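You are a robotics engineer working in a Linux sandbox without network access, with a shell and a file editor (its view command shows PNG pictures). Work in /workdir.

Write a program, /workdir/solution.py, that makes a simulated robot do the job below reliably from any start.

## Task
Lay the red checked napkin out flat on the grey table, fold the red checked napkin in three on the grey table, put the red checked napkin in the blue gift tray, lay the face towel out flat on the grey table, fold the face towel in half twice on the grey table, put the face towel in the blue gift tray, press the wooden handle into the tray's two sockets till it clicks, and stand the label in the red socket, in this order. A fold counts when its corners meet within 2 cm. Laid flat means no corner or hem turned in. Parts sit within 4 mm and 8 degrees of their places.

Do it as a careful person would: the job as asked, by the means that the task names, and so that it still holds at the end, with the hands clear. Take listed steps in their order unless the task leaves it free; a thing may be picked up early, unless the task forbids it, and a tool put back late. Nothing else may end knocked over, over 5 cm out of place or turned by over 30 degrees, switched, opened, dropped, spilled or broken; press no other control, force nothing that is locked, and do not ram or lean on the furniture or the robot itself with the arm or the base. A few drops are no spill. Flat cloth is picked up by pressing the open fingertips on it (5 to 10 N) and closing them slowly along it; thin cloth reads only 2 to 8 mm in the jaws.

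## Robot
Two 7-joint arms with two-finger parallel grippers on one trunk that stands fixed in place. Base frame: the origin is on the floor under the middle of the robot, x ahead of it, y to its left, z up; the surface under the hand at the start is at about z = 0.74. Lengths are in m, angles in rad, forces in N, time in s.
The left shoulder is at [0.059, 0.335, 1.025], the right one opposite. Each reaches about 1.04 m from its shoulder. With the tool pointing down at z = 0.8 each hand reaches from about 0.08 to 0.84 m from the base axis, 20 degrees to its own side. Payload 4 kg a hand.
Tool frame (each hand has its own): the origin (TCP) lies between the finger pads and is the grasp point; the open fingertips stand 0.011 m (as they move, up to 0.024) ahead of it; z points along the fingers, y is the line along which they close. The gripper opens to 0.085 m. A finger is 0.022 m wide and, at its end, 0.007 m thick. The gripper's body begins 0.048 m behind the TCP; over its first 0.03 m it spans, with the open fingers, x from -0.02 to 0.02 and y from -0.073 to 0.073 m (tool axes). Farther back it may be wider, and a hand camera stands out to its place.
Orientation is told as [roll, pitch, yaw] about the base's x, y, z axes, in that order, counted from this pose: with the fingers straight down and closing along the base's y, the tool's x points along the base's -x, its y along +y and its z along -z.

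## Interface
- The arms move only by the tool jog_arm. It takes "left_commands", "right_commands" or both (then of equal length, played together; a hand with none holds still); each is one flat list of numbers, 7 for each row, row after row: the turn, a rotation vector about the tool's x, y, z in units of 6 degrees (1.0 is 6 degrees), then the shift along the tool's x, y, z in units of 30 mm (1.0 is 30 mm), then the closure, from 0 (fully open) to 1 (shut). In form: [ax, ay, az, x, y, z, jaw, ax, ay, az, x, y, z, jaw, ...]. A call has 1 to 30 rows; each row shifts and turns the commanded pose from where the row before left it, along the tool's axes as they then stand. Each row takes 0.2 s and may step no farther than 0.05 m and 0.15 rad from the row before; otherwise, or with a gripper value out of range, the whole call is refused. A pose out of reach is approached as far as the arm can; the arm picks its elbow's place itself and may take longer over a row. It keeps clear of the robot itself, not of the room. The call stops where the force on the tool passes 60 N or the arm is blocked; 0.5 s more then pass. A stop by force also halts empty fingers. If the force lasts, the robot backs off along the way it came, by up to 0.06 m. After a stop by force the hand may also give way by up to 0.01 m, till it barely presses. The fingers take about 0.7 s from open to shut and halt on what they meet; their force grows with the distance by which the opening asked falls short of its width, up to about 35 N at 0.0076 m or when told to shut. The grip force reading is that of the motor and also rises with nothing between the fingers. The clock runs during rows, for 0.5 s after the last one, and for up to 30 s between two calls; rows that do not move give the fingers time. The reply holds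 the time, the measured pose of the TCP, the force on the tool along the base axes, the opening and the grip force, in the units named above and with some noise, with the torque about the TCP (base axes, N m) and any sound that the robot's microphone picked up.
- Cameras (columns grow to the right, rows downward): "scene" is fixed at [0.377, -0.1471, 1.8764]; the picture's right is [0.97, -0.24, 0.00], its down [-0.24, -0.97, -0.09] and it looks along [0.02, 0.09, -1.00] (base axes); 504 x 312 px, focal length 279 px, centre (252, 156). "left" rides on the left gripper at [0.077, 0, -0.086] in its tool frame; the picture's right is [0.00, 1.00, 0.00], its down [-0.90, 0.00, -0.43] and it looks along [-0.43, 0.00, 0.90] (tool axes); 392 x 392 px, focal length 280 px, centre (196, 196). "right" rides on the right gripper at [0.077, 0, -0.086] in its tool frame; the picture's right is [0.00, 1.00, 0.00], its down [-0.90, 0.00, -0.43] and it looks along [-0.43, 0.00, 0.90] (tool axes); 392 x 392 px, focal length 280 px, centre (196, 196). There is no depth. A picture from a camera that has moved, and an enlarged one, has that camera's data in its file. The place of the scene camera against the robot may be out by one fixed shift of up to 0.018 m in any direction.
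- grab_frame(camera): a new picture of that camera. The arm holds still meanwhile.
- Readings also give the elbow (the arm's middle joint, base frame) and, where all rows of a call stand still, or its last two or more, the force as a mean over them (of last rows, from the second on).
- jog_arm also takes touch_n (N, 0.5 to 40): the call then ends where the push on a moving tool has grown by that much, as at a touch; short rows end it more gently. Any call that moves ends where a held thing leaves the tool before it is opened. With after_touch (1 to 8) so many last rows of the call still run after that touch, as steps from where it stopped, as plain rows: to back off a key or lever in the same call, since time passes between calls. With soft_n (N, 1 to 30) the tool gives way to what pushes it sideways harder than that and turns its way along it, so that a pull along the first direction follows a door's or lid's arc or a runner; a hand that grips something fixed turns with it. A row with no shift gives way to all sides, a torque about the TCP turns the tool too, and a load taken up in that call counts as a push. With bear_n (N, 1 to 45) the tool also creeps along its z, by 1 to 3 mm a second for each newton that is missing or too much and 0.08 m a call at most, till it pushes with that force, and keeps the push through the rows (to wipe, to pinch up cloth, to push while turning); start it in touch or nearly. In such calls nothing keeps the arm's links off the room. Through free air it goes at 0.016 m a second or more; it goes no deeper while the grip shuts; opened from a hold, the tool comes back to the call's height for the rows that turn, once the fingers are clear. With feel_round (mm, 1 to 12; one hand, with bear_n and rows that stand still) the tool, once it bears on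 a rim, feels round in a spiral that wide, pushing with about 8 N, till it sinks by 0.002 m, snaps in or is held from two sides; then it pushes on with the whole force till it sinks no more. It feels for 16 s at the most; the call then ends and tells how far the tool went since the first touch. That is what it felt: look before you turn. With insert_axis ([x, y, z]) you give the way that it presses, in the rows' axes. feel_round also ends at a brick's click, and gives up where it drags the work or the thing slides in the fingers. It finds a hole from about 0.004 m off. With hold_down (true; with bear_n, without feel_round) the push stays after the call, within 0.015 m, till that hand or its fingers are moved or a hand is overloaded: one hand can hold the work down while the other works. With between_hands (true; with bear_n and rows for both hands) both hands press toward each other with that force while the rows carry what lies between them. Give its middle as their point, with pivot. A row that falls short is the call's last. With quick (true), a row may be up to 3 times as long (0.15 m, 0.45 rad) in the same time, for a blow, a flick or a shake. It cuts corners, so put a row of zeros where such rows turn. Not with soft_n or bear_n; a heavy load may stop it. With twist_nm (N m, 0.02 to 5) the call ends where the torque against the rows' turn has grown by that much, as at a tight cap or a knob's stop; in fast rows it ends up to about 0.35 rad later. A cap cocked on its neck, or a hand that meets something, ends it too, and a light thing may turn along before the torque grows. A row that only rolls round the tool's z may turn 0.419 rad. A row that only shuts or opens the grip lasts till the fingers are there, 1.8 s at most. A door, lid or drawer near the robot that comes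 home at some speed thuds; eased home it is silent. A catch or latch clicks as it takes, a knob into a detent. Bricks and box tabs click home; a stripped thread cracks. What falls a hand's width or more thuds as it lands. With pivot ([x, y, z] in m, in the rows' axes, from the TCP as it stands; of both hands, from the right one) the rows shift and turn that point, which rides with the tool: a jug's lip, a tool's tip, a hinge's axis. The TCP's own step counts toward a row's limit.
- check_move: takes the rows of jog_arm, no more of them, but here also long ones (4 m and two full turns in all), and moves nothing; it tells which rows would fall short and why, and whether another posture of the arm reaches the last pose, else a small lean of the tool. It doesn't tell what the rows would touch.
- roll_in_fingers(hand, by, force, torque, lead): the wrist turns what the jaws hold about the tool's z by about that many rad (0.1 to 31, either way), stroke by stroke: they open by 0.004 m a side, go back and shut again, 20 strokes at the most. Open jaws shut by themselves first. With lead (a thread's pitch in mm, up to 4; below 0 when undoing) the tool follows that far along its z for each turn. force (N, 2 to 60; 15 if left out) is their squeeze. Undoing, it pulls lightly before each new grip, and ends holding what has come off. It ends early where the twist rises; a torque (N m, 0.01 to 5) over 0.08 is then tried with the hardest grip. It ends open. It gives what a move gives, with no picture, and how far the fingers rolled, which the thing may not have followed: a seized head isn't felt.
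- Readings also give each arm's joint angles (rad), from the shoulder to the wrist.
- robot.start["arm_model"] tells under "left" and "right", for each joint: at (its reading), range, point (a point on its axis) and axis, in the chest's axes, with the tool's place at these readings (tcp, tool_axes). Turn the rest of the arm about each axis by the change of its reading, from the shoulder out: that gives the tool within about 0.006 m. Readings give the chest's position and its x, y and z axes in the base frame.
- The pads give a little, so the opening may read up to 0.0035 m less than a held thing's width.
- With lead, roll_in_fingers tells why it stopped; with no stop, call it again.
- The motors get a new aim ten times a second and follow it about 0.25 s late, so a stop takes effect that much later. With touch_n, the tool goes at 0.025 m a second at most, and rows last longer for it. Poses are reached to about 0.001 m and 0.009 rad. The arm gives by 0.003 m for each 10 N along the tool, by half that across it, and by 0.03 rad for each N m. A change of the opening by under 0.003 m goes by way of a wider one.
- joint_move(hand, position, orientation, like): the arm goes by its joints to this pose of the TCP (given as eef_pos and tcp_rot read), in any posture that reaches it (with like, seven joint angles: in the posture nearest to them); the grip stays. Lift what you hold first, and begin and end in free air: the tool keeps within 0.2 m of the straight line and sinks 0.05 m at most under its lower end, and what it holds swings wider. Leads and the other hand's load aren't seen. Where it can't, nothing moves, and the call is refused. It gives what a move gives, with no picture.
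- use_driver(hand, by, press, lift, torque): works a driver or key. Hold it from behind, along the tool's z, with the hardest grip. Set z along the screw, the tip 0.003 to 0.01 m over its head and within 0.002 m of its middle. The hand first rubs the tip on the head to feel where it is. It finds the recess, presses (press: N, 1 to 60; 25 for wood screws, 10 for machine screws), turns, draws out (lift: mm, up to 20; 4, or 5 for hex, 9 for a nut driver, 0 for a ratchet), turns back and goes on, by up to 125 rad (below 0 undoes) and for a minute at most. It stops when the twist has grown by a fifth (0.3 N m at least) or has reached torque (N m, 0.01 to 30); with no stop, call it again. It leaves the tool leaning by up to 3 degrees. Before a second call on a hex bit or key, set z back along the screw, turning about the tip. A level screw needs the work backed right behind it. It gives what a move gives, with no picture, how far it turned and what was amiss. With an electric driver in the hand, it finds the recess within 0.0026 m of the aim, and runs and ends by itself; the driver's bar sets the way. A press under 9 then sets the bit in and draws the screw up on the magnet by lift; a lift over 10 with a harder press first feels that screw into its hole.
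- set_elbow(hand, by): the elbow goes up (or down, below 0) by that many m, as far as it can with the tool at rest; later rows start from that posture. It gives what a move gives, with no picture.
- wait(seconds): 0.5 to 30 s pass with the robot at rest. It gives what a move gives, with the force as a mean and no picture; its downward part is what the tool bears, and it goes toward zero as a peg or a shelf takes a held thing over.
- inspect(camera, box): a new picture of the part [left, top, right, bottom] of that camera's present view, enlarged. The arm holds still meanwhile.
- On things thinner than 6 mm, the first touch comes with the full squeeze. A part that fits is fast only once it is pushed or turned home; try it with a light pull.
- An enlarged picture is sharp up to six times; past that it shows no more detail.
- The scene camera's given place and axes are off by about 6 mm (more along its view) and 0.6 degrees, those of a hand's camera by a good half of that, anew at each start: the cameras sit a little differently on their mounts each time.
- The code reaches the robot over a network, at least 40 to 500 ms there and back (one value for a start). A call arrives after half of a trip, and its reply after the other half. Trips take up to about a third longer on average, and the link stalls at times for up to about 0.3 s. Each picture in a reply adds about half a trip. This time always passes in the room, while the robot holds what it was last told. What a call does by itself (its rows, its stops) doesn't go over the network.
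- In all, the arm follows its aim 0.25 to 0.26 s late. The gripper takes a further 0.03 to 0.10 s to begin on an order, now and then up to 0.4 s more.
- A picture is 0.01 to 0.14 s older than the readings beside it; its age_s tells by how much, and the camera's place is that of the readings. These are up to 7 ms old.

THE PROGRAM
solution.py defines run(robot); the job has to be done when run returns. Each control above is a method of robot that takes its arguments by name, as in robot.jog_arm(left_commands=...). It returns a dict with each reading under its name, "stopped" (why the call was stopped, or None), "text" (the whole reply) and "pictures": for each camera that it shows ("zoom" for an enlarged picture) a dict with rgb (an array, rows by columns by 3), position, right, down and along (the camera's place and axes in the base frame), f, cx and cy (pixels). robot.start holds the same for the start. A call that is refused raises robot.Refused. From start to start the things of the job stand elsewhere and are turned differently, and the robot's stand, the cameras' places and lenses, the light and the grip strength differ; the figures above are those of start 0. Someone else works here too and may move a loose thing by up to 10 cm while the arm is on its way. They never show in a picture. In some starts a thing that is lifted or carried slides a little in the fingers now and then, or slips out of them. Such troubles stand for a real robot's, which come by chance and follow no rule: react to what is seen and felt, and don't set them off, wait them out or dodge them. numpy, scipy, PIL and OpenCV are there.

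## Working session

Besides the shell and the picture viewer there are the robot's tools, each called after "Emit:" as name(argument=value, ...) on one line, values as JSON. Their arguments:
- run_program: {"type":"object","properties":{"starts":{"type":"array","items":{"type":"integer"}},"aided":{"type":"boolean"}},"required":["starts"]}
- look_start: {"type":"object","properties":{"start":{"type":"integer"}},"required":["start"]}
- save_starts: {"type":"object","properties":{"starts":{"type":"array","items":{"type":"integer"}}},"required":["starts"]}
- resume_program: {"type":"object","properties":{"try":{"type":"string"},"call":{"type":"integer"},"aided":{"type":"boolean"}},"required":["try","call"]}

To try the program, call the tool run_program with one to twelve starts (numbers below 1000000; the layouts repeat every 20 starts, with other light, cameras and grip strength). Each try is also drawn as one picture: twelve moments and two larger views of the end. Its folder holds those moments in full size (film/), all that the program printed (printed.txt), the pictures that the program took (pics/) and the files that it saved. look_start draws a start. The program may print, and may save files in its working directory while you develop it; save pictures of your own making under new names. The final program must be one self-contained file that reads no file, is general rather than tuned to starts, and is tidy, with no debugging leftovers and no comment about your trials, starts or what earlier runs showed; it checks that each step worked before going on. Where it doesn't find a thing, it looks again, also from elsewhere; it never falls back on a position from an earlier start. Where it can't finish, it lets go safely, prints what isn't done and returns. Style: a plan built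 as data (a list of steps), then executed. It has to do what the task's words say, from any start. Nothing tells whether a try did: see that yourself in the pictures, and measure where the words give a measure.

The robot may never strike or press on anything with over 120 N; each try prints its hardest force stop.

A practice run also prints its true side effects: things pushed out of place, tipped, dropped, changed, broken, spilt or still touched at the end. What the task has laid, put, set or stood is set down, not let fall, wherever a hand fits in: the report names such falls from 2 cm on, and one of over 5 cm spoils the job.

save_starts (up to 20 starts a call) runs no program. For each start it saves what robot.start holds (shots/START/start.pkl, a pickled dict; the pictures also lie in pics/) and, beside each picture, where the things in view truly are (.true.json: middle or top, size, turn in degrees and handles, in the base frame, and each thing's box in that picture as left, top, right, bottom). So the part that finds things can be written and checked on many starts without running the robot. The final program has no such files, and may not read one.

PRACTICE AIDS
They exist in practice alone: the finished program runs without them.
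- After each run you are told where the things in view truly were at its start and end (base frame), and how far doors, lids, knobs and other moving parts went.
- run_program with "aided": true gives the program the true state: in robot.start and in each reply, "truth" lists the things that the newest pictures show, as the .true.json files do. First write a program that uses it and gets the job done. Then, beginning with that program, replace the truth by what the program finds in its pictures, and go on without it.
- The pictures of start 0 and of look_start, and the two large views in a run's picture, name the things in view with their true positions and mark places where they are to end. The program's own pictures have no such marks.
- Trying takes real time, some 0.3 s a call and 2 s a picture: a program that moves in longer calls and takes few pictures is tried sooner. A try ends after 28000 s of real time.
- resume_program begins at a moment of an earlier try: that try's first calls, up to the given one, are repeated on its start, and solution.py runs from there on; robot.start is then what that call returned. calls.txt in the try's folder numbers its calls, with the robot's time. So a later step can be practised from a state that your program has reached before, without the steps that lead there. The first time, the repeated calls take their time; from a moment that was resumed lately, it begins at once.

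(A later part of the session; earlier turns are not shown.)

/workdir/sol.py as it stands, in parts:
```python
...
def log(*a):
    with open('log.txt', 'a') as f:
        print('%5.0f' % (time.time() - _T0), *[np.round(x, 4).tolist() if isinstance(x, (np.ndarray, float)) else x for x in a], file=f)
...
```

View /workdir/tmp/m.png

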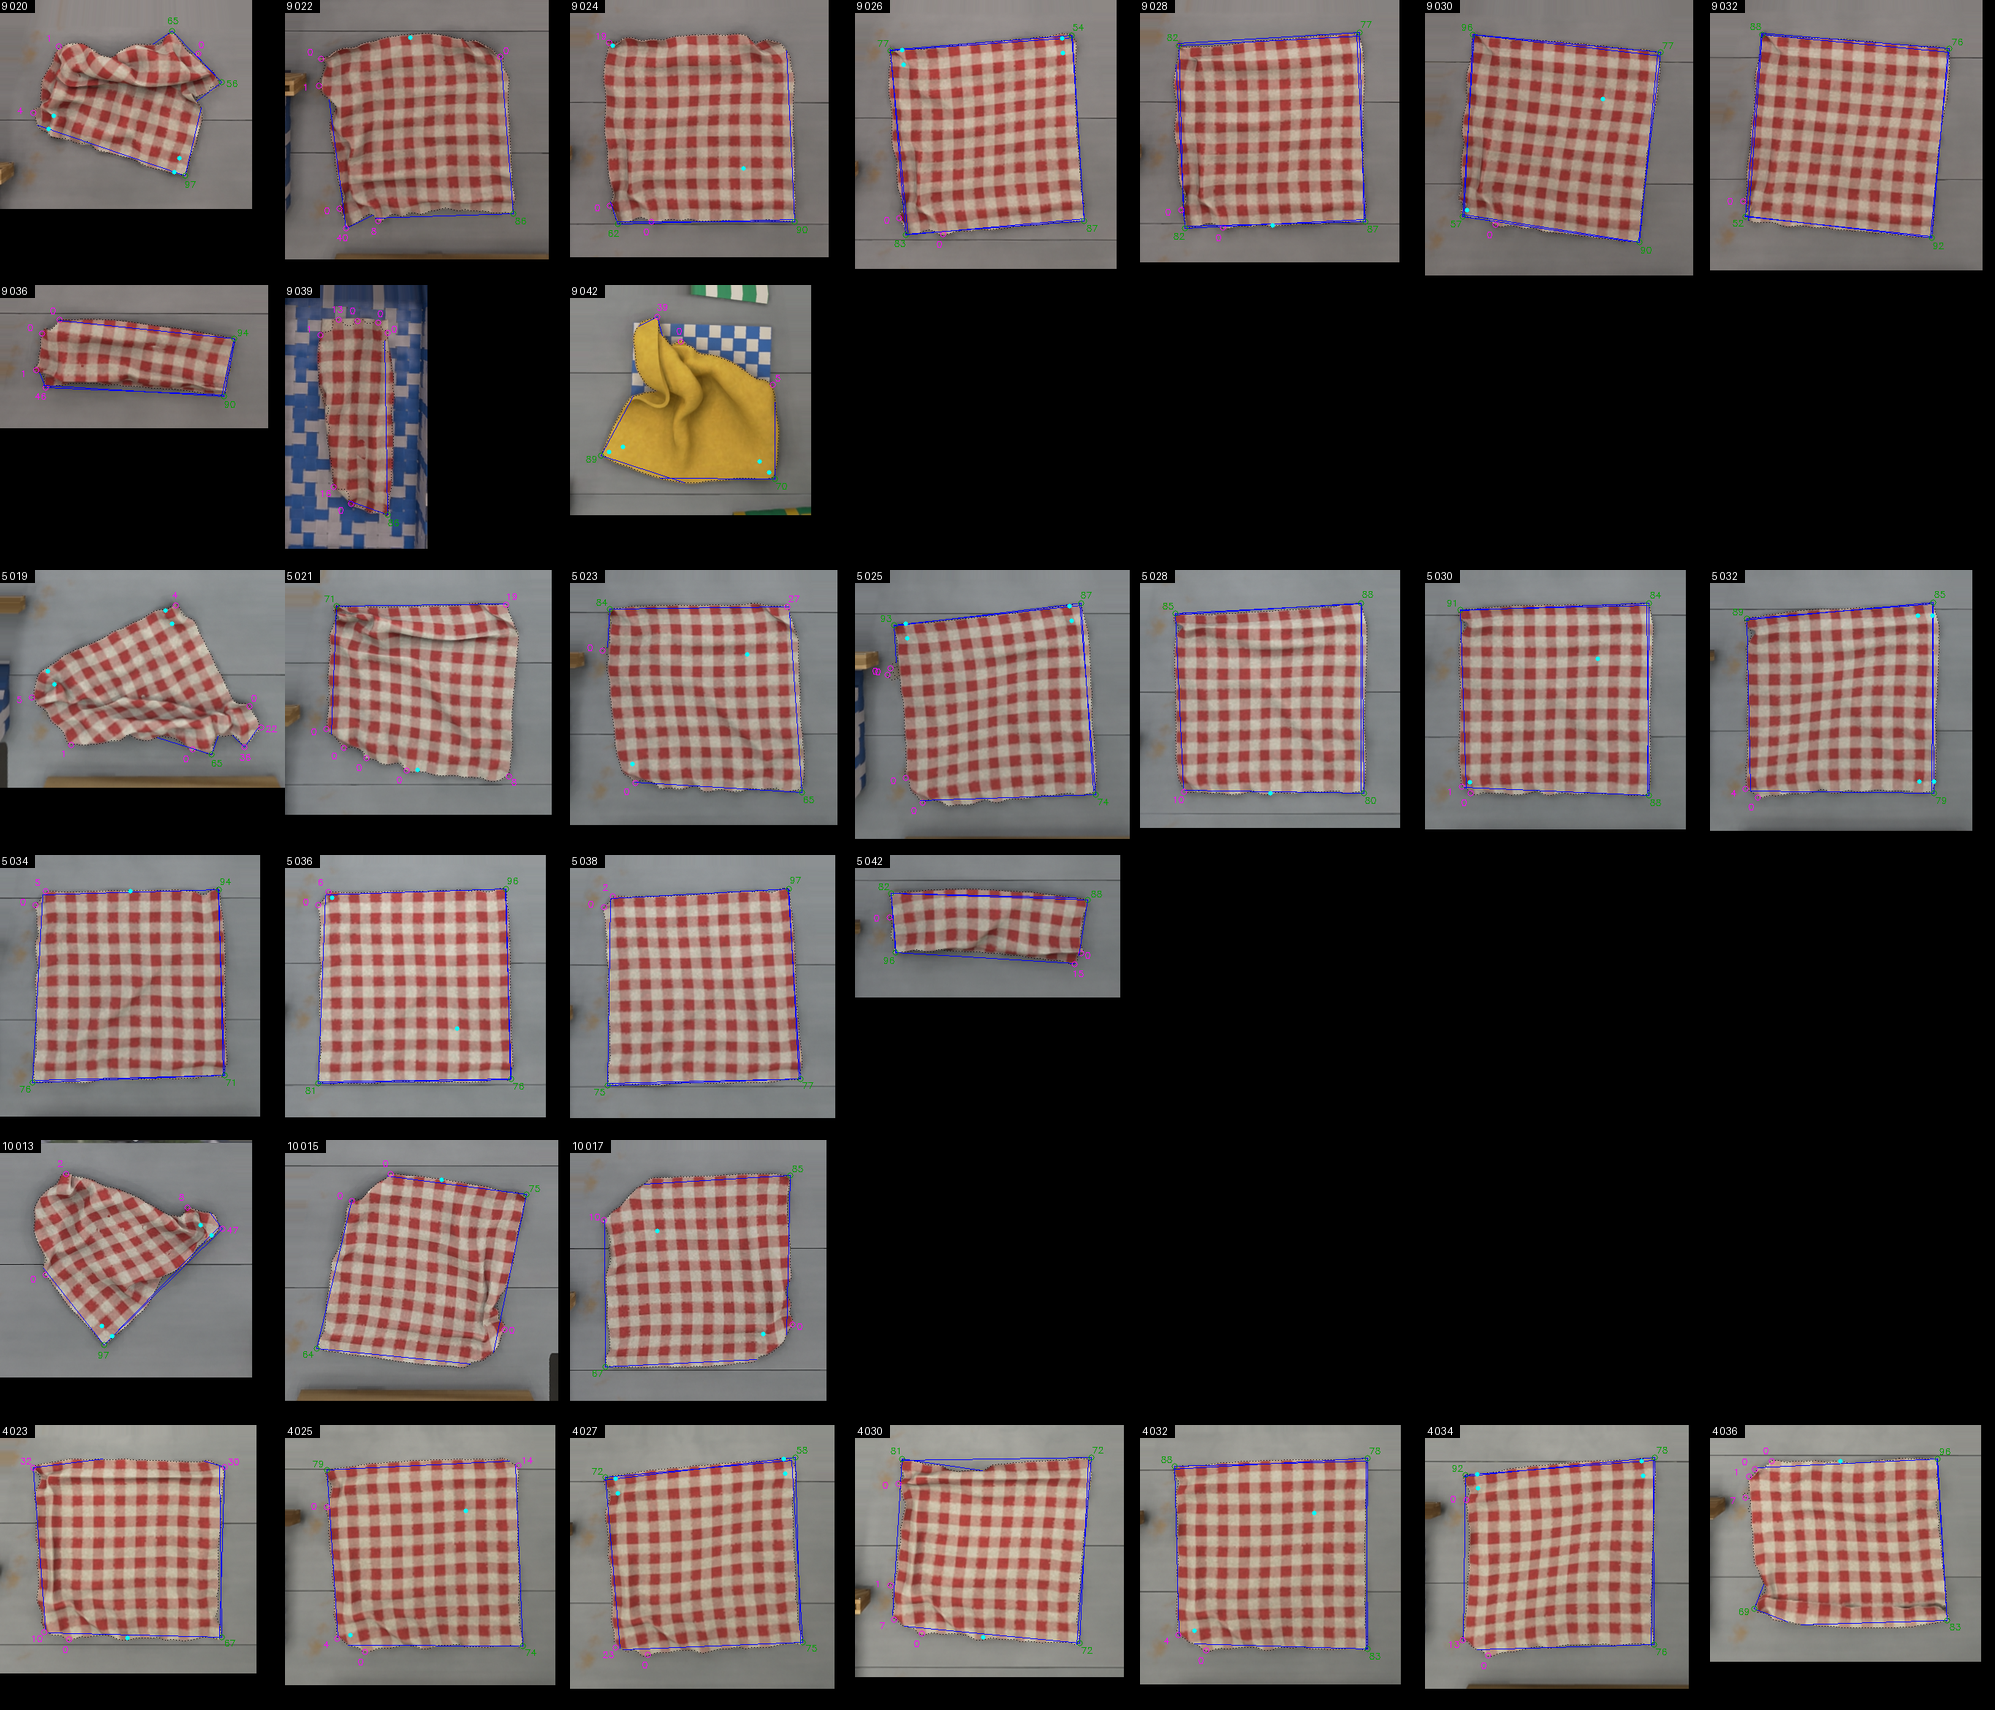

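```bash
cd /workdir; cat stat2.py; ls -d runs/0{15,16,17,19,20,21}_start* | tr '\n' ' '; grep -c choice runs/0{15,16,17,19,20,21,23}_start*/log.txt | awk -F: '{split($1,a,"_"); s[a[1]]+=$2} END{for(k in s)print k,s[k]}'; grep -B2 -A12 "#rub37" runs/023_start10/log.txt | cut -c1-260; grep -B6 -A4 STOP runs/023_start6/log.txt runs/023_start11/log.txt | cut -c1-280
```

```text
import glob,re,numpy as np,collections,sys
R=[]
for run in sys.argv[1:]:
  for d in glob.glob(f'runs/{run}_start*'):
    a=None; ch=None; st=None; held=[]
    for l in open(d+'/log.txt'):
        if ' area ' in l:
            b=float(l.split()[2])
            if a is None and b>0.03: break
            if ' fold ' in l: break
            if ch and a: R.append((run,d.split('start')[1],a/0.0692,b/0.0692,ch,st,held))
            a=b; ch=None; st=None; held=[]
        elif ' choice ' in l:
            m=re.search(r'choice (\S+) (\[\[.*\]\]) ?(\w*)',l)
            if m: P=np.array(eval(m[2])); ch=(float(m[1]),len(P),np.linalg.norm(P[0]-P[-1]),m[3])
        elif ' stretched ' in l: st=float(l.split()[3])
        elif ' hang ' in l: held.append(float(re.search(r'open ([0-9.]*)',l)[1]))
        elif l[6:].startswith('fold'): break
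for lo,hi in ((0,.26),(.26,.36),(.36,.5),(.5,.65),(.65,.8),(.8,.9),(.9,2)):
    for n in (1,2):
        S=[r for r in R if lo<=r[2]<hi and r[4][1]==n and r[6] and min(r[6])>0.0007]
        if S: print(lo,hi,n,len(S),'mean %.2f'%np.mean([r[3] for r in S]),sorted(int(r[3]*100) for r in S))
print('by stretched span')
for lo,hi in ((0,.12),(.12,.16),(.16,.19),(.19,.22),(.22,.245),(.245,.4)):
    S=[r for r in R if r[5] and lo<=r[5]<hi and r[2]<0.8]
    print(lo,hi,len(S),[(int(r[2]*100),int(r[3]*100)) for r in S])
runs/015_start11 runs/016_start1 runs/017_start0 runs/017_start1 runs/017_start10 runs/017_start11 runs/017_start2 runs/017_start3 runs/017_start4 runs/017_start5 runs/017_start6 runs/017_start7 runs/017_start8 runs/017_start9 runs/019_start0 runs/019_start1 runs/019_start10 runs/019_start11 runs/019_start2 runs/019_start3 runs/019_start4 runs/019_start5 runs/019_start6 runs/019_start7 runs/019_start8 runs/019_start9 runs/020_start0 runs/020_start1 runs/020_start2 runs/021_start0 runs/021_start1 runs/021_start10 runs/021_start11 runs/021_start2 runs/021_start3 runs/021_start4 runs/021_start5 runs/021_start6 runs/021_start7 runs/021_start8 runs/021_start9 runs/015 0
runs/016 0
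runs/017 62
runs/019 88
runs/020 0
runs/021 109
runs/023 148
 1369 area 0.0625 len [0.2465, 0.2591, 0.2519, 0.2597] fault [0.037, 0.037, 0.0277, 0.0277] mid [0.4699, -0.1278] True
 1369 true (-1 5 z1) (33 9 z2) (-1 6 z9) (54 -6 z5) [[0.598, -0.254, 0.741], [0.561, -0.011, 0.742], [0.34, -0.006, 0.749], [0.398, -0.259, 0.745]] top 0.753
 1369 #rub37 True
 1390 touch left t 257.7 p [0.52, -0.077, 0.765, 2.358, 0.0, 0.0] err [-0.1, 0.2, 1.6, 0.0, 0.0, 0.0] F [-0.4, 1.2, 5.2] open 0.0044 q [1.0, 1.0, 0.5, 1.2, -0.5, 1.1, 0.4]  
 1390 touch right t 257.7 p [0.389, -0.209, 0.766, -0.786, 0.004, -0.007] err [-0.1, -0.1, 1.0, 0.0, 0.0, 0.0] F [-0.4, -0.4, 3.3] open 0.0044 q [-0.1, 0.7, -0.6, 2.2, 0.8, 0.5, 1.2]  
 1410 rubbed left t 261.8 p [0.516, -0.082, 0.765, 2.349, 0.002, 0.011] err [-0.7, -0.6, 1.5, 0.0, 0.0, 0.0] F [-4.4, -4.2, 5.1] open 0.004 q [1.0, 1.0, 0.5, 1.2, -0.5, 1.1, 0.4]  
 1410 rubbed right t 261.8 p [0.339, -0.259, 0.766, -0.782, 0.0, 0.012] err [0.9, 0.8, 1.2, 0.0, 0.0, 0.0] F [5.8, 5.6, 3.9] open 0.0049 q [-0.1, 0.6, -0.5, 2.4, 0.9, 0.3, 1.2]  
 1419 #rub28 True
 1441 touch left t 268.6 p [0.564, -0.029, 0.767, 2.361, 0.0, -0.016] err [-0.1, 0.0, 0.8, 0.0, 0.0, 0.0] F [-0.8, 0.3, 2.8] open 0.0032 q [0.9, 1.1, 0.5, 1.2, -0.5, 1.1, 0.5]  
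 1441 touch right t 268.6 p [0.417, -0.181, 0.764, -0.791, 0.001, -0.014] err [-0.1, -0.1, 1.4, 0.0, 0.0, 0.0] F [-0.6, -0.4, 4.6] open 0.0041 q [-0.0, 0.8, -0.6, 2.0, 0.8, 0.6, 1.2]  
 1453 rubbed left t 271.4 p [0.603, 0.011, 0.766, 2.36, 0.001, -0.014] err [-0.1, -0.0, 1.5, 0.0, 0.0, 0.0] F [-0.4, -0.2, 5.1] open 0.0032 q [0.8, 1.1, 0.5, 1.1, -0.5, 1.1, 0.5]  
 1453 rubbed right t 271.4 p [0.417, -0.181, 0.764, -0.791, 0.001, -0.014] err [-0.2, 0.0, 1.6, 0.0, 0.0, 0.0] F [-1.3, 0.0, 5.4] open 0.0041 q [-0.0, 0.8, -0.6, 2.0, 0.8, 0.6, 1.2]  
 1467 area 0.0222 len [0.1414, 0.1716, 0.1475, 0.1358] fault [0.011, 0.0101, 0.0273, 0.0273] mid [0.5932, -0.0426] True
 1467 true [[0.673, 0.017, 0.743], [0.574, 0.024, 0.748], [0.492, -0.075, 0.757], [0.638, -0.127, 0.746]] top 0.779
 1467 choice 0.1845 [[0.598, -0.11], [0.67, 0.028]] False 0.1 0.16
runs/023_start6/log.txt-  758 touch left t 118.1 p [0.568, -0.022, 0.766, 1.103, 0.298, -0.011] err [0.0, 0.3, 2.1, 0.0, 0.0, 0.0] F [0.1, 1.7, 7.1] open 0.0328 q [0.2, 1.1, -0.6, 1.2, 0.3, 0.9, 1.4]  
runs/023_start6/log.txt-  758 touch right t 118.1 p [0.496, -0.165, 0.767, -2.026, 0.454, 0.007] err [-0.1, -0.2, 1.7, 0.0, 0.0, 0.0] F [-0.8, -1.5, 5.8] open 0.0319 q [-0.3, 0.8, -0.6, 2.1, 0.2, 0.1, 0.8]  
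runs/023_start6/log.txt-  766 shut left t 119.6 p [0.581, -0.029, 0.767, 1.101, 0.304, -0.005] err [-0.1, 0.2, 2.7, 0.0, 0.0, 0.0] F [-0.9, 1.6, 8.9] open 0.0022 q [0.2, 1.1, -0.6, 1.1, 0.3, 1.0, 1.4]  
runs/023_start6/log.txt-  766 shut right t 119.6 p [0.509, -0.17, 0.768, -2.021, 0.456, 0.007] err [-0.1, 0.1, 2.2, 0.0, 0.0, 0.0] F [-0.7, 0.8, 7.5] open 0.0032 q [-0.3, 0.8, -0.6, 2.0, 0.2, 0.1, 0.8]  
runs/023_start6/log.txt-  773 lifted left t 120.6 p [0.582, -0.03, 0.773, 1.105, 0.304, 0.0] err [-1.3, 0.8, -3.1, 4.0, 0.0, 5.0] F [0.0, 0.5, 0.1] open 0.0019 q [0.2, 1.1, -0.6, 1.1, 0.3, 1.0, 1.4]  
runs/023_start6/log.txt-  773 lifted right t 120.6 p [0.512, -0.174, 0.776, -2.024, 0.454, 0.005] err [-0.1, -2.3, -1.3, -3.0, -2.0, -2.0] F [0.9, -0.2, 0.3] open 0.0026 q [-0.3, 0.8, -0.6, 2.0, 0.2, 0.2, 0.8]  
runs/023_start6/log.txt:  809 STOP stopped in row 6 (right hand): the held thing left the tool; the comma [] {'left': [0.491, -0.027, 1.086, 1.571, 0.116, 0.002], 'right': [0.492, -0.225, 1.086, -1.58, 0.127, -0.005]}
runs/023_start6/log.txt-  809 stretched 0.1399 0.1925
runs/023_start6/log.txt-  812 hang left t 126.2 p [0.489, -0.029, 1.087, 1.57, 0.164, 0.0] err [-0.7, -0.2, -0.4, -0.8, 3.2, 0.0] F [-0.2, -0.4, -0.5] open 0.0019 q [0.3, 0.6, -0.6, 1.0, 0.2, 1.5, 0.7]  
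runs/023_start6/log.txt-  812 hang right t 126.2 p [0.49, -0.221, 1.087, -1.571, 0.154, -0.003] err [0.1, 0.2, -0.3, -0.2, -6.8, -3.0] F [0.4, -0.6, 0.0] open 0.0001 q [-0.4, 0.4, -0.9, 1.4, 0.2, 1.4, 1.1]  
runs/023_start6/log.txt-  840 hang left t 132.1 p [0.451, -0.285, 1.14, 0.005, -0.241, -0.387] err [0.6, 0.3, 0.1, 5.0, 2.1, -2.1] F [-0.3, -0.9, -0.5] open 0.0019 q [0.8, 0.8, -0.7, 0.5, 0.6, 1.4, 2.0]  
--
runs/023_start6/log.txt-  954 lifted right t 158.9 p [0.433, -0.11, 0.774, -3.543, 0.005, 0.003] err [-0.6, -0.9, -0.9, -2.0, -4.0, 1.0] F [0.3, -0.4, -0.5] open 0.0021 q [0.4, 0.7, -0.2, 1.9, 0.3, 0.6, -1.2]  
runs/023_start6/log.txt- 1018 stretched 0.1251 0.2127
runs/023_start6/log.txt- 1023 hang left t 166.9 p [0.49, -0.021, 1.087, 1.567, 0.045, 0.0] err [0.0, 0.0, -0.5, -3.8, -10.7, 0.0] F [0.7, -0.1, -0.2] open 0.0019 q [0.4, 0.7, -0.8, 0.9, 0.4, 1.7, 0.6]  
runs/023_start6/log.txt- 1023 hang right t 166.9 p [0.49, -0.228, 1.087, -1.572, 0.049, 0.0] err [-0.1, 0.2, -0.6, -1.2, -6.7, 0.0] F [0.6, 0.5, -0.7] open 0.0021 q [-0.5, 0.6, -1.4, 1.3, 0.6, 1.6, 0.8]  
runs/023_start6/log.txt- 1088 down left t 175.0 p [0.646, -0.02, 0.771, 1.567, 0.047, 0.001] err [-1.7, 1.8, -0.3, -3.8, -8.7, 1.0] F [0.4, -2.7, 0.0] open 0.0017 q [0.3, 1.2, -0.6, 0.8, 0.6, 1.2, 0.8]  
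runs/023_start6/log.txt- 1088 down right t 175.0 p [0.648, -0.23, 0.772, -1.571, 0.051, 0.0] err [0.1, -1.8, 1.2, -0.2, -4.7, 0.0] F [-0.2, 1.5, 3.9] open 0.0021 q [-0.3, 1.2, -1.0, 1.2, 0.9, 1.2, 0.9]  
runs/023_start6/log.txt: 1142 STOP stopped in row 7 (right hand): the arm was blocked; the commanded pose [] {'left': [0.543, 0.109, 1.003, 1.264, 0.174, -0.019], 'right': [0.549, -0.108, 1.013, -0.878, 0.195, 0.058]}
runs/023_start6/log.txt- 1184 area 0.0199 len [0.1759, 0.1074, 0.1616, 0.1202] fault [0.0176, 0.0231, 0.0132, 0.0117] mid [0.5475, 0.2323] True
runs/023_start6/log.txt- 1184 true [[0.6, 0.172, 0.807], [0.539, 0.321, 0.746], [0.441, 0.279, 0.751], [0.546, 0.139, 0.761]] top 0.824
runs/023_start6/log.txt- 1184 choice 0.1576 [[0.541, 0.181], [0.537, 0.316]] False 0.1 0.24
runs/023_start6/log.txt- 1207 pinch (0.032, 0.007, 7, 0) 0
--
runs/023_start6/log.txt- 1582 true [[0.524, -0.083, 0.752], [0.413, 0.071, 0.753], [0.389, 0.007, 0.748], [0.511, -0.104, 0.758]] top 0.794
runs/023_start6/log.txt- 1582 choice 0.1921 [[0.512, -0.096]] False 0.4999 0.4
runs/023_start6/log.txt- 1588 pinch (0.032, 0.007, 7, 0) 0
runs/023_start6/log.txt- 1600 touch left t 274.3 p [0.504, -0.075, 0.765, 0.309, 0.0, 0.005] err [-0.1, 0.1, 1.7, 0.0, 0.0, 0.0] F [-0.5, 1.0, 5.8] open 0.032 q [0.3, 1.2, -0.9, 1.2, 0.9, 1.2, 1.5]  
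runs/023_start6/log.txt- 1607 shut left t 275.7 p [0.5, -0.062, 0.766, 0.302, 0.004, -0.002] err [0.1, -0.2, 1.6, 0.0, 0.0, 0.0] F [0.7, -1.2, 5.4] open 0.0009 q [0.3, 1.2, -1.0, 1.3, 0.9, 1.2, 1.5]  
runs/023_start6/log.txt- 1613 lifted left t 276.7 p [0.498, -0.057, 0.774, 0.302, 0.004, -0.002] err [-0.7, 2.3, -2.3, 0.0, 0.0, 0.0] F [1.0, 0.0, -0.2] open 0.0009 q [0.3, 1.2, -1.0, 1.3, 0.9, 1.2, 1.5]  
runs/023_start6/log.txt: 1644 STOP stopped in row 18 (left hand): the held thing left the tool; the comma [] {'left': [0.473, -0.175, 1.136, 1.763, 0.21, -0.112]}
runs/023_start6/log.txt- 1644 hang left t 280.9 p [0.473, -0.175, 1.136, 1.763, 0.21, -0.112] err [0.1, -0.1, -0.0, 0.0, 0.0, 0.0] F [0.4, -0.7, -0.1] open 0.0 q [0.7, 0.8, -0.8, 0.5, 0.7, 1.7, 0.3] stopped in row 18 (left hand): the held  
runs/023_start6/log.txt- 1660 area 0.0205 len [0.2089, 0.1099, 0.2072, 0.108] fault [0.044, 0.044, 0.0196, 0.0196] mid [0.5053, -0.2067] True
runs/023_start6/log.txt- 1660 true [[0.608, -0.301, 0.756], [0.503, -0.119, 0.752], [0.409, -0.163, 0.751], [0.581, -0.307, 0.743]] top 0.784
runs/023_start6/log.txt- 1660 choice 0.2668 [[0.599, -0.296], [0.422, -0.154]] False 0.35 0.4
--
runs/023_start11/log.txt- 1618 lifted right t 266.8 p [0.682, -0.237, 0.772, -4.038, 0.002, 0.0] err [-2.2, 0.0, -4.4, 0.0, -3.0, 4.0] F [0.3, -0.2, 0.4] open 0.003 q [-0.1, 1.1, -0.5, 1.1, 0.5, 1.1, -1.3]  
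runs/023_start11/log.txt- 1669 stretched 0.1807 0.2492
runs/023_start11/log.txt- 1673 hang left t 275.3 p [0.49, -0.004, 1.086, 1.569, -0.005, 0.007] err [0.1, -0.1, -1.1, -1.8, -5.0, 7.0] F [0.7, -1.8, 0.8] open 0.002 q [0.5, 0.6, -0.3, 0.9, 0.2, 1.7, 0.8]  
runs/023_start11/log.txt- 1673 hang right t 275.3 p [0.49, -0.246, 1.088, -1.566, -0.002, 0.002] err [-0.2, -0.0, 0.6, 4.8, -2.0, 2.0] F [-0.1, 1.3, -0.6] open 0.0026 q [-0.5, 0.6, -1.3, 1.3, 0.6, 1.6, 0.9]  
runs/023_start11/log.txt- 1718 down left t 283.3 p [0.647, -0.003, 0.772, 1.571, -0.002, 0.004] err [-0.9, 1.8, 1.3, 0.2, -2.0, 4.0] F [-0.3, -2.2, 1.7] open 0.002 q [0.4, 1.2, -0.2, 0.8, 0.2, 1.2, 1.0]  
runs/023_start11/log.txt- 1718 down right t 283.3 p [0.647, -0.244, 0.772, -1.566, -0.002, 0.0] err [-1.3, 1.4, 0.8, 4.8, -2.0, 0.0] F [0.5, 2.6, 0.8] open 0.0026 q [-0.3, 1.2, -0.9, 1.2, 0.9, 1.2, 0.9]  
runs/023_start11/log.txt: 1759 STOP stopped in row 8 (left hand): the arm was blocked; the commanded pose  [] {'left': [0.518, 0.112, 1.019, 1.256, 0.272, -0.028], 'right': [0.55, -0.146, 1.019, -0.782, 0.049, 0.028]}
runs/023_start11/log.txt- 1781 area 0.034 len [0.2328, 0.1722, 0.2515, 0.1481] fault [0.036, 0.0242, 0.0169, 0.036] mid [0.4717, 0.1788] True
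runs/023_start11/log.txt- 1781 true [[0.582, 0.096, 0.743], [0.496, 0.32, 0.75], [0.413, 0.266, 0.751], [0.463, 0.037, 0.745]] top 0.79
runs/023_start11/log.txt- 1781 choice 0.1825 [[0.574, 0.1], [0.469, 0.305]] False 0.6588 0.08
runs/023_start11/log.txt- 1789 pinch (0.032, 0.007, 7, 0) 0
--
runs/023_start11/log.txt- 2608 lifted left t 519.1 p [0.705, 0.304, 0.777, 2.306, 0.14, 0.009] err [-2.0, -5.0, -3.2, 0.0, 0.0, 9.0] F [-0.3, 0.2, 0.3] open 0.0054 q [0.2, 1.0, 0.4, 1.2, -0.6, 1.0, 1.2]  
runs/023_start11/log.txt- 2608 lifted right t 519.1 p [0.693, 0.148, 0.778, -2.749, 0.293, -0.002] err [-2.8, -0.3, -3.6, 2.0, -5.0, 0.0] F [-0.2, -0.7, 0.7] open 0.0 q [0.6, 1.3, -0.5, 0.5, 0.6, 1.1, -0.5]  
runs/023_start11/log.txt- 2614 pinch (0.034, 0.009, 9, 0) 1
runs/023_start11/log.txt- 2628 touch right t 523.0 p [0.695, 0.139, 0.77, -2.74, 0.296, -0.056] err [-0.2, -0.1, 2.4, 0.0, 0.0, 0.0] F [-1.4, -0.5, 7.9] open 0.0338 q [0.5, 1.3, -0.5, 0.6, 0.6, 1.0, -0.4]  
runs/023_start11/log.txt- 2638 shut right t 524.5 p [0.692, 0.154, 0.771, -2.735, 0.302, -0.051] err [0.2, -0.3, 2.8, 0.0, 0.0, 0.0] F [1.3, -2.1, 9.2] open 0.0041 q [0.6, 1.3, -0.5, 0.6, 0.6, 1.0, -0.4]  
runs/023_start11/log.txt- 2644 lifted right t 525.6 p [0.687, 0.156, 0.775, -2.737, 0.291, -0.058] err [-3.6, -0.2, -5.7, -2.0, -11.0, -7.0] F [-0.4, -0.9, -0.7] open 0.0039 q [0.6, 1.3, -0.5, 0.6, 0.6, 1.0, -0.4]  
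runs/023_start11/log.txt: 2653 STOP stopped in row 7 (right hand): the held thing left the tool; the comma [] {'left': [0.69, 0.29, 0.934, 2.147, 0.28, 0.227], 'right': [0.682, 0.129, 0.916, -2.48, 0.311, -0.258]}
runs/023_start11/log.txt- 2653 hang left t 527.4 p [0.69, 0.29, 0.932, 2.147, 0.28, 0.227] err [-0.2, -0.1, -2.4, 0.0, 0.0, 0.0] F [-1.3, -0.6, -7.9] open 0.0052 q [0.0, 0.9, 0.3, 0.8, -0.6, 1.5, 1.3] stopped in row 7 (right hand): the held  
runs/023_start11/log.txt- 2653 hang right t 527.4 p [0.682, 0.129, 0.914, -2.48, 0.311, -0.258] err [-0.1, 0.0, -1.4, 0.0, 0.0, 0.0] F [-0.5, 0.0, -4.6] open 0.0001 q [0.4, 1.2, -0.7, 0.5, 0.4, 1.3, 0.0] stopped in row 7 (right hand): the held  
runs/023_start11/log.txt- 2696 hang left t 537.5 p [0.45, -0.286, 1.156, 0.003, -0.284, -0.412] err [-0.5, -1.4, -3.8, 3.0, -19.2, 5.2] F [0.1, 0.3, 0.3] open 0.0034 q [1.0, 0.7, 0.1, 0.6, -0.1, 1.4, 2.2]  
runs/023_start11/log.txt- 2737 area 0.0409 len [0.1794, 0.275, 0.1576, 0.1802] fault [0.0281, 0.0057, 0.0106, 0.028] mid [0.4736, -0.0536] True
```

```bash
cd /workdir; grep -h "" /dev/null; for f in runs/0{17,19,21,23}_start*/log.txt; do grep -E " hang " $f | python3 -c "
import sys,re
for l in sys.stdin:
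    F=eval(re.search(r'F (\[.*?\])',l)[1])
    if F[2]<-2.5: print('$f'[5:-8],l[:175].strip())
"; done; grep -A12 -m1 "pinch (0.03, 0.009" runs/023_start0/log.txt | cut -c1-200;  grep -A22 -m1 "pinch (0.03, 0.009" runs/023_start3/log.txt | cut -c1-200
```

```text
017_start2 114 hang left t 31.3 p [0.716, 0.318, 0.835, 2.29, 0.218, 0.148] err [-0.3, -0.1, -1.3, 0.0, 0.0, 0.0] F [-2.0, -0.8, -4.5] open 0.0045 q [-0.2, 1.0, -0.1, 0.9, -0.2, 1.2, 1
017_start2 114 hang right t 31.3 p [0.694, 0.142, 0.809, -2.726, 0.248, -0.199] err [-0.1, 0.0, -1.4, 0.0, 0.0, 0.0] F [-0.6, 0.1, -4.6] open 0.0 q [0.5, 1.3, -0.4, 0.5, 0.3, 1.1, -0.2
019_start0 106 hang left t 31.3 p [0.703, 0.299, 0.936, 2.105, 0.209, 0.164] err [-0.2, -0.1, -2.1, 0.0, 0.0, 0.0] F [-1.2, -0.6, -6.9] open 0.0041 q [-0.1, 1.0, -0.1, 0.7, -0.2, 1.5,
019_start0 106 hang right t 31.3 p [0.691, 0.12, 0.924, -2.496, 0.304, -0.178] err [0.0, -0.1, -1.1, 0.0, 0.0, 0.0] F [0.3, -0.6, -3.6] open 0.0 q [0.5, 1.1, -0.1, 0.5, -0.1, 1.3, 0.1]
021_start1 107 hang right t 30.6 p [0.694, 0.146, 0.809, -2.71, 0.257, -0.211] err [0.2, -0.2, -1.0, 0.0, 0.0, 0.0] F [1.5, -1.4, -3.4] open 0.0 q [0.5, 1.2, -0.2, 0.5, -0.0, 1.1, -0.1
021_start10 1357 hang right t 404.3 p [0.659, 0.101, 1.003, -2.421, 0.304, -0.249] err [0.0, 0.0, -1.7, 0.0, 0.0, 0.0] F [0.0, 0.1, -5.6] open 0.0002 q [0.4, 1.0, -0.2, 0.5, -0.1, 1.4, 0
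021_start3 657 hang right t 174.1 p [0.72, 0.193, 0.84, -2.578, 0.459, -0.305] err [0.0, -0.2, -0.9, 0.0, 0.0, 0.0] F [0.1, -1.0, -2.9] open 0.0 q [0.5, 1.3, -0.3, 0.5, -0.0, 0.9, 0.1]
021_start9 1359 hang right t 369.7 p [0.695, 0.146, 0.843, -2.752, 0.274, -0.229] err [0.1, -0.1, -0.9, 0.0, 0.0, 0.0] F [0.9, -0.8, -3.0] open 0.0002 q [0.4, 1.2, -0.6, 0.5, 0.5, 1.1,
023_start11 2653 hang left t 527.4 p [0.69, 0.29, 0.932, 2.147, 0.28, 0.227] err [-0.2, -0.1, -2.4, 0.0, 0.0, 0.0] F [-1.3, -0.6, -7.9] open 0.0052 q [0.0, 0.9, 0.3, 0.8, -0.6, 1.5, 1.3]
023_start11 2653 hang right t 527.4 p [0.682, 0.129, 0.914, -2.48, 0.311, -0.258] err [-0.1, 0.0, -1.4, 0.0, 0.0, 0.0] F [-0.5, 0.0, -4.6] open 0.0001 q [0.4, 1.2, -0.7, 0.5, 0.4, 1.3, 0
023_start3 2324 hang left t 432.0 p [0.692, 0.317, 0.908, 2.595, 0.184, 0.297] err [-0.1, 0.0, -1.2, 0.0, 0.0, 0.0] F [-0.7, 0.3, -3.9] open 0.0025 q [-0.1, 0.9, 0.2, 0.9, -0.5, 1.4, 0.
023_start3 2324 hang right t 432.0 p [0.69, 0.154, 0.878, -2.66, 0.293, -0.319] err [0.0, 0.1, -1.6, 0.0, 0.0, 0.0] F [0.3, 0.5, -5.2] open 0.0 q [0.4, 1.2, -0.4, 0.5, 0.1, 1.2, -0.0] s
023_start9 2564 hang right t 567.7 p [0.686, 0.147, 0.905, -2.58, 0.33, -0.31] err [0.2, -0.0, -1.5, 0.0, 0.0, 0.0] F [1.1, -0.2, -4.9] open 0.0 q [0.4, 1.2, -0.6, 0.5, 0.3, 1.2, -0.0]
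   29 pinch (0.03, 0.009, 7, 0) 0
   44 touch left t 20.8 p [0.72, 0.321, 0.771, 2.272, 0.15, -0.002] err [-0.2, -0.0, 1.7, 0.0, 0.0, 0.0] F [-1.2, -0.3, 5.6] open 0.0301 q [-0.0, 1.0, -0.0, 1.1, -0.1, 0.9, 1.0]  
   44 touch right t 20.8 p [0.704, 0.136, 0.769, -2.774, 0.302, -0.002] err [-0.2, -0.1, 1.2, 0.0, 0.0, 0.0] F [-1.2, -0.7, 4.0] open 0.03 q [0.7, 1.3, 0.1, 0.6, -0.0, 1.0, -0.3]  
   55 shut left t 22.2 p [0.712, 0.313, 0.772, 2.267, 0.155, -0.009] err [0.4, 0.2, 2.3, 0.0, 0.0, 0.0] F [2.4, 1.4, 7.7] open 0.0052 q [-0.0, 1.0, -0.0, 1.1, -0.1, 0.9, 1.0]  
   55 shut right t 22.2 p [0.7, 0.15, 0.77, -2.773, 0.305, 0.0] err [0.2, -0.3, 1.7, 0.0, 0.0, 0.0] F [1.1, -2.1, 5.7] open 0.0 q [0.7, 1.3, 0.1, 0.5, -0.0, 1.0, -0.3]  
   65 lifted left t 23.3 p [0.707, 0.31, 0.779, 2.269, 0.154, 0.004] err [-2.2, -1.5, -3.5, 2.0, -1.0, 13.0] F [-0.3, 0.7, 0.2] open 0.0045 q [-0.0, 1.0, -0.0, 1.1, -0.1, 0.9, 1.0]  
   65 lifted right t 23.3 p [0.698, 0.154, 0.776, -2.774, 0.304, 0.0] err [-1.0, 1.0, -4.3, -1.0, -7.3, 2.2] F [-0.1, 0.5, 0.0] open 0.0 q [0.7, 1.3, 0.1, 0.5, -0.0, 1.1, -0.3]  
   71 pinch (0.034, 0.009, 9, 0) 1
   90 touch right t 26.8 p [0.7, 0.143, 0.77, -2.773, 0.302, -0.064] err [-0.1, 0.0, 2.0, 0.0, 0.0, 0.0] F [-1.0, 0.0, 6.8] open 0.034 q [0.7, 1.3, 0.1, 0.6, -0.0, 1.0, -0.3]  
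  102 shut right t 28.2 p [0.696, 0.158, 0.772, -2.777, 0.305, -0.059] err [-0.0, -0.5, 3.1, 0.0, 0.0, 0.0] F [-0.1, -3.0, 10.3] open 0.0 q [0.7, 1.3, 0.1, 0.5, -0.0, 1.0, -0.3]  
  109 lifted right t 29.2 p [0.694, 0.16, 0.774, -2.779, 0.296, -0.063] err [-1.7, -0.5, -6.9, -2.0, -9.0, -4.0] F [0.2, -0.2, 0.8] open 0.0 q [0.7, 1.3, 0.1, 0.5, -0.0, 1.0, -0.3]  
  117 pinch (0.038000000000000006, 0.009, 11, 0) 2
  130 touch right t 33.1 p [0.701, 0.145, 0.77, -2.772, 0.295, -0.115] err [-0.3, -0.2, 2.2, 0.0, 0.0, 0.0] F [-1.7, -1.5, 7.3] open 0.0383 q [0.6, 1.3, 0.0, 0.6, -0.1, 1.0, -0.2]  
 2181 pinch (0.03, 0.009, 7, 0) 0
 2194 touch left t 414.4 p [0.7, 0.338, 0.771, 2.758, 0.29, 0.0] err [0.0, 0.0, 1.5, 0.0, 0.0, 0.0] F [0.2, 0.2, 5.1] open 0.0295 q [0.2, 1.0, 0.5, 1.4, -0.9, 0.7, 1.1]  
 2194 touch right t 414.4 p [0.7, 0.136, 0.77, -2.845, 0.445, 0.0] err [-0.2, -0.3, 1.3, 0.0, 0.0, 0.0] F [-1.3, -2.3, 4.3] open 0.03 q [0.6, 1.2, -0.2, 0.9, 0.5, 0.7, -0.7]  
 2205 shut left t 415.9 p [0.695, 0.325, 0.772, 2.756, 0.288, -0.006] err [-0.1, 0.3, 1.9, 0.0, 0.0, 0.0] F [-0.4, 1.9, 6.4] open 0.0035 q [0.2, 0.9, 0.5, 1.5, -0.9, 0.7, 1.1]  
 2205 shut right t 415.9 p [0.698, 0.15, 0.77, -2.845, 0.448, 0.003] err [-0.1, -0.3, 2.4, 0.0, 0.0, 0.0] F [-0.4, -2.3, 7.9] open 0.0 q [0.7, 1.2, -0.2, 0.8, 0.5, 0.8, -0.7]  
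 2214 lifted left t 417.1 p [0.692, 0.321, 0.778, 2.756, 0.283, 0.0] err [-1.9, -1.0, -3.6, 0.0, -5.0, 6.0] F [0.1, -0.3, 0.0] open 0.0035 q [0.3, 0.9, 0.5, 1.5, -0.9, 0.7, 1.1]  
 2214 lifted right t 417.1 p [0.694, 0.154, 0.775, -2.843, 0.442, 0.003] err [-3.3, 0.8, -3.8, 2.0, -6.0, 0.0] F [-0.1, 1.1, 0.4] open 0.0 q [0.7, 1.2, -0.2, 0.8, 0.5, 0.8, -0.7]  
 2221 pinch (0.034, 0.009, 9, 0) 1
 2237 touch right t 421.2 p [0.698, 0.141, 0.77, -2.848, 0.447, -0.067] err [0.0, -0.3, 1.8, 0.0, 0.0, 0.0] F [0.1, -2.3, 5.9] open 0.034 q [0.6, 1.2, -0.2, 0.9, 0.5, 0.7, -0.6]  
 2246 shut right t 422.6 p [0.697, 0.156, 0.771, -2.849, 0.456, -0.063] err [-0.1, -0.2, 2.3, 0.0, 0.0, 0.0] F [-0.8, -1.1, 7.6] open 0.0005 q [0.6, 1.2, -0.2, 0.9, 0.5, 0.7, -0.6]  
 2253 lifted right t 423.6 p [0.693, 0.16, 0.774, -2.847, 0.447, -0.056] err [-3.6, 0.5, -6.2, 2.0, -9.0, 7.0] F [0.4, 0.8, 0.7] open 0.0005 q [0.6, 1.2, -0.2, 0.8, 0.4, 0.7, -0.6]  
 2261 pinch (0.038000000000000006, 0.009, 11, 0) 2
 2279 touch right t 427.5 p [0.697, 0.145, 0.77, -2.842, 0.447, -0.115] err [-0.3, -0.1, 2.3, 0.0, 0.0, 0.0] F [-1.9, -0.9, 7.7] open 0.0382 q [0.6, 1.2, -0.3, 0.9, 0.4, 0.6, -0.6]  
 2291 shut right t 428.9 p [0.695, 0.164, 0.77, -2.843, 0.45, -0.115] err [0.1, -0.3, 2.8, 0.0, 0.0, 0.0] F [0.5, -2.3, 9.4] open 0.0031 q [0.6, 1.2, -0.2, 0.9, 0.4, 0.7, -0.6]  
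 2306 lifted right t 430.1 p [0.691, 0.166, 0.772, -2.841, 0.438, -0.117] err [-3.0, -1.0, -6.9, 2.0, -12.0, -2.0] F [0.4, 0.0, 1.1] open 0.0031 q [0.6, 1.2, -0.2, 0.9, 0.4, 0.7, -0.6]  
 2324 STOP stopped in row 6 (right hand): the held thing left the tool; the comma [] {'left': [0.693, 0.317, 0.909, 2.595, 0.184, 0.297], 'right': [0.69, 0.154, 0.879, -2.66, 0.293, -0.319]}
 2324 hang left t 432.0 p [0.692, 0.317, 0.908, 2.595, 0.184, 0.297] err [-0.1, 0.0, -1.2, 0.0, 0.0, 0.0] F [-0.7, 0.3, -3.9] open 0.0025 q [-0.1, 0.9, 0.2, 0.9, -0.5, 1.4, 0.9] stopped in row 6 (righ
 2324 hang right t 432.0 p [0.69, 0.154, 0.878, -2.66, 0.293, -0.319] err [0.0, 0.1, -1.6, 0.0, 0.0, 0.0] F [0.3, 0.5, -5.2] open 0.0 q [0.4, 1.2, -0.4, 0.5, 0.1, 1.2, -0.0] stopped in row 6 (right ha
 2373 hang left t 442.5 p [0.45, -0.289, 1.152, 0.0, -0.272, -0.401] err [0.2, -4.4, -7.3, 0.0, -7.9, 15.7] F [-1.3, 0.7, -0.2] open 0.0025 q [1.0, 0.8, -0.1, 0.5, 0.1, 1.4, 2.2]  
 2421 area 0.042 len [0.2443, 0.1719, 0.2349, 0.1855] fault [0.0395, 0.0454, 0.0454, 0.0418] mid [0.4931, -0.076] True
 2421 true [[0.59, -0.166, 0.755], [0.446, 0.106, 0.761], [0.382, -0.082, 0.75], [0.511, -0.24, 0.743]] top 0.784
 2421 choice 0.4038 [[0.512, -0.228], [0.393, -0.087]] False 0.7784 0.08
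 2428 pinch (0.03, 0.009, 7, 0) 0
```

```bash
cd /workdir; cat > stat3.py <<'EOF'
import glob,re,numpy as np,sys,pickle,os
from sol import *
import sol
sol.log=lambda *a:None
class Fake: pass
R=[]
for run in sys.argv[1:]:
  for d in sorted(glob.glob(f'runs/{run}_start*')):
    L=open(d+'/log.txt').read().split('\n')
    a=None; ch=None; st=None; held=[]; ops=[]; rounds=[]
    for l in L:
        if ' area ' in l:
            b=float(l.split()[2])/0.0692
            if a is None and b>0.43: break
            if ch: rounds.append(dict(run=run,k=d.split('start')[1],a=a,b=b,worth=ch[0],P=ch[1],trust=ch[2],st=st,held=held))
            a=b; ch=None; st=None; held=[]
        elif ' choice ' in l:
            m=re.search(r'choice (\S+) (\[\[.*\]\]) ?(\w*) ?(\S*)',l)
            if m: ch=(float(m[1]),np.array(eval(m[2])),float(m[4] or -1))
        elif ' stretched ' in l: st=float(l.split()[3])
        elif ' hang ' in l: held.append(float(re.search(r'open ([0-9.]*)',l)[1]))
        elif l[6:].startswith('fold'): break
    first=next((i for i,r in enumerate(rounds) if r['b']>0.8),None)
    for i,r in enumerate(rounds[:None if first is None else first+1]): r['togo']=None if first is None else first-i; R.append(r)
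    if rounds: print(run,d.split('start')[1],'rounds to .8:',first and first+1,len(rounds))
pickle.dump(R,open('tmp/rounds.pkl','wb'))
def show(name,S):
    if S: print('%-34s n=%2d before %.2f after %.2f  P(>.5) %.2f P(>.8) %.2f'%(name,len(S),np.mean([r['a'] for r in S]),np.mean([r['b'] for r in S]),np.mean([r['b']>.5 for r in S]),np.mean([r['b']>.8 for r in S])),sorted(int(r['b']*100) for r in S))
ok=[r for r in R if r['held'] and min(r['held'])>0.0007]
for lo,hi in ((-2,0.2),(0.2,0.4),(0.4,0.6),(0.6,2)):
    show(f'one trust {lo}-{hi}',[r for r in ok if len(r['P'])==1 and lo<=r['trust']<hi])
for lo,hi in ((0,0.2),(0.2,0.3),(0.3,0.4),(0.4,0.55),(0.55,2)):
    for a,b in ((0,.17),(.17,.25),(.25,.5)):
        show(f'two worth {lo}-{hi} span {a}-{b}',[r for r in ok if len(r['P'])==2 and lo<=r['worth']<hi and a<=np.linalg.norm(r['P'][0]-r['P'][1])<b])
for a,b in ((0,.16),(.16,.2),(.2,.225),(.225,.25),(.25,.28),(.28,.5)):
    show(f'stretched {a}-{b}',[r for r in ok if r['st'] and a<=r['st']<b])
print('lost',len(R)-len(ok),len(R))
EOF
python3 stat3.py 017 019 021 023
```

```text
017 10 rounds to .8: 4 8
017 11 rounds to .8: 2 5
017 6 rounds to .8: 7 7
017 7 rounds to .8: 5 10
017 8 rounds to .8: 3 8
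017 9 rounds to .8: None 3
019 10 rounds to .8: 4 12
019 11 rounds to .8: 12 12
019 4 rounds to .8: 3 6
019 5 rounds to .8: 5 12
019 6 rounds to .8: None 12
019 7 rounds to .8: 4 6
019 8 rounds to .8: 8 9
019 9 rounds to .8: None 12
021 10 rounds to .8: 5 6
021 11 rounds to .8: None 14
021 4 rounds to .8: 12 12
021 5 rounds to .8: 7 11
021 6 rounds to .8: 8 12
021 7 rounds to .8: 8 10
021 8 rounds to .8: 3 4
021 9 rounds to .8: 5 6
023 1 rounds to .8: 3 12
023 10 rounds to .8: 6 13
023 11 rounds to .8: 9 10
023 2 rounds to .8: 5 5
023 3 rounds to .8: 7 8
023 4 rounds to .8: 10 12
023 5 rounds to .8: 9 11
023 6 rounds to .8: None 15
023 7 rounds to .8: 6 11
023 8 rounds to .8: None 16
023 9 rounds to .8: 10 11
one trust -2-0.2                   n=60 before 0.27 after 0.33  P(>.5) 0.07 P(>.8) 0.00 [19, 21, 22, 23, 23, 24, 24, 24, 25, 25, 25, 26, 27, 27, 27, 28, 28, 28, 28, 29, 29, 29, 30, 30, 30, 30, 30, 31, 31, 31, 31, 31, 31, 31, 32, 33, 34, 34, 34, 34, 34, 35, 35, 38, 38, 39, 39, 39, 40, 41, 42, 43, 43, 44, 45, 46, 50, 51, 52, 56]
one trust 0.2-0.4                  n=17 before 0.25 after 0.30  P(>.5) 0.00 P(>.8) 0.00 [19, 22, 22, 23, 24, 25, 27, 28, 30, 31, 34, 34, 35, 37, 37, 37, 41]
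one trust 0.4-0.6                  n= 9 before 0.24 after 0.33  P(>.5) 0.00 P(>.8) 0.00 [27, 27, 27, 29, 29, 30, 37, 39, 47]
one trust 0.6-2                    n=20 before 0.30 after 0.35  P(>.5) 0.05 P(>.8) 0.00 [21, 23, 23, 25, 28, 30, 30, 31, 33, 34, 35, 35, 35, 38, 38, 41, 41, 44, 45, 58]
two worth 0-0.2 span 0-0.17        n=18 before 0.41 after 0.48  P(>.5) 0.39 P(>.8) 0.06 [20, 30, 30, 35, 36, 41, 41, 42, 46, 48, 49, 51, 53, 54, 58, 60, 69, 85]
two worth 0-0.2 span 0.17-0.25     n=12 before 0.50 after 0.57  P(>.5) 0.50 P(>.8) 0.33 [24, 27, 27, 34, 35, 47, 60, 79, 80, 81, 86, 91]
two worth 0-0.2 span 0.25-0.5      n= 2 before 0.45 after 0.38  P(>.5) 0.50 P(>.8) 0.00 [24, 52]
two worth 0.2-0.3 span 0-0.17      n= 6 before 0.36 after 0.50  P(>.5) 0.33 P(>.8) 0.00 [37, 45, 46, 48, 52, 68]
two worth 0.2-0.3 span 0.17-0.25   n=29 before 0.34 after 0.37  P(>.5) 0.07 P(>.8) 0.03 [20, 20, 22, 23, 25, 26, 28, 28, 29, 30, 32, 32, 32, 32, 33, 34, 35, 36, 37, 39, 40, 41, 42, 44, 47, 49, 49, 55, 87]
two worth 0.2-0.3 span 0.25-0.5    n= 4 before 0.34 after 0.39  P(>.5) 0.25 P(>.8) 0.00 [33, 33, 36, 52]
two worth 0.3-0.4 span 0-0.17      n=12 before 0.51 after 0.64  P(>.5) 0.83 P(>.8) 0.08 [37, 45, 50, 55, 67, 67, 68, 68, 69, 70, 79, 85]
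two worth 0.3-0.4 span 0.17-0.25   n= 5 before 0.40 after 0.64  P(>.5) 0.60 P(>.8) 0.40 [40, 42, 51, 89, 95]
two worth 0.3-0.4 span 0.25-0.5    n= 2 before 0.27 after 0.39  P(>.5) 0.00 P(>.8) 0.00 [29, 48]
two worth 0.4-0.55 span 0-0.17     n=14 before 0.49 after 0.68  P(>.5) 0.86 P(>.8) 0.14 [45, 49, 51, 58, 64, 67, 69, 69, 72, 73, 73, 76, 85, 87]
two worth 0.4-0.55 span 0.17-0.25  n=11 before 0.58 after 0.71  P(>.5) 0.82 P(>.8) 0.55 [31, 31, 66, 69, 69, 81, 81, 82, 83, 88, 91]
two worth 0.55-2 span 0.17-0.25    n=11 before 0.58 after 0.82  P(>.5) 0.91 P(>.8) 0.91 [26, 81, 83, 84, 87, 88, 88, 89, 89, 92, 92]
stretched 0-0.16                   n=35 before 0.45 after 0.53  P(>.5) 0.54 P(>.8) 0.03 [20, 25, 26, 30, 32, 36, 37, 37, 41, 42, 45, 46, 46, 48, 49, 49, 50, 51, 52, 53, 55, 58, 64, 67, 67, 67, 68, 69, 69, 69, 69, 72, 73, 79, 85]
stretched 0.16-0.2                 n=32 before 0.47 after 0.56  P(>.5) 0.56 P(>.8) 0.25 [20, 20, 22, 23, 24, 27, 30, 32, 34, 35, 40, 41, 47, 48, 51, 54, 58, 60, 68, 68, 69, 73, 76, 79, 80, 81, 81, 82, 83, 85, 85, 89]
stretched 0.2-0.225                n=24 before 0.46 after 0.61  P(>.5) 0.54 P(>.8) 0.38 [27, 28, 31, 32, 34, 35, 36, 39, 42, 44, 45, 55, 66, 69, 70, 81, 86, 87, 87, 88, 89, 91, 91, 92]
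stretched 0.225-0.25               n=18 before 0.43 after 0.60  P(>.5) 0.50 P(>.8) 0.39 [28, 29, 33, 35, 36, 41, 45, 49, 49, 51, 60, 81, 83, 84, 87, 89, 92, 95]
stretched 0.25-0.28                n=10 before 0.34 after 0.42  P(>.5) 0.20 P(>.8) 0.10 [26, 29, 30, 32, 33, 33, 40, 48, 52, 88]
stretched 0.28-0.5                 n= 6 before 0.39 after 0.39  P(>.5) 0.17 P(>.8) 0.00 [24, 31, 37, 42, 47, 52]
lost 10 242
```

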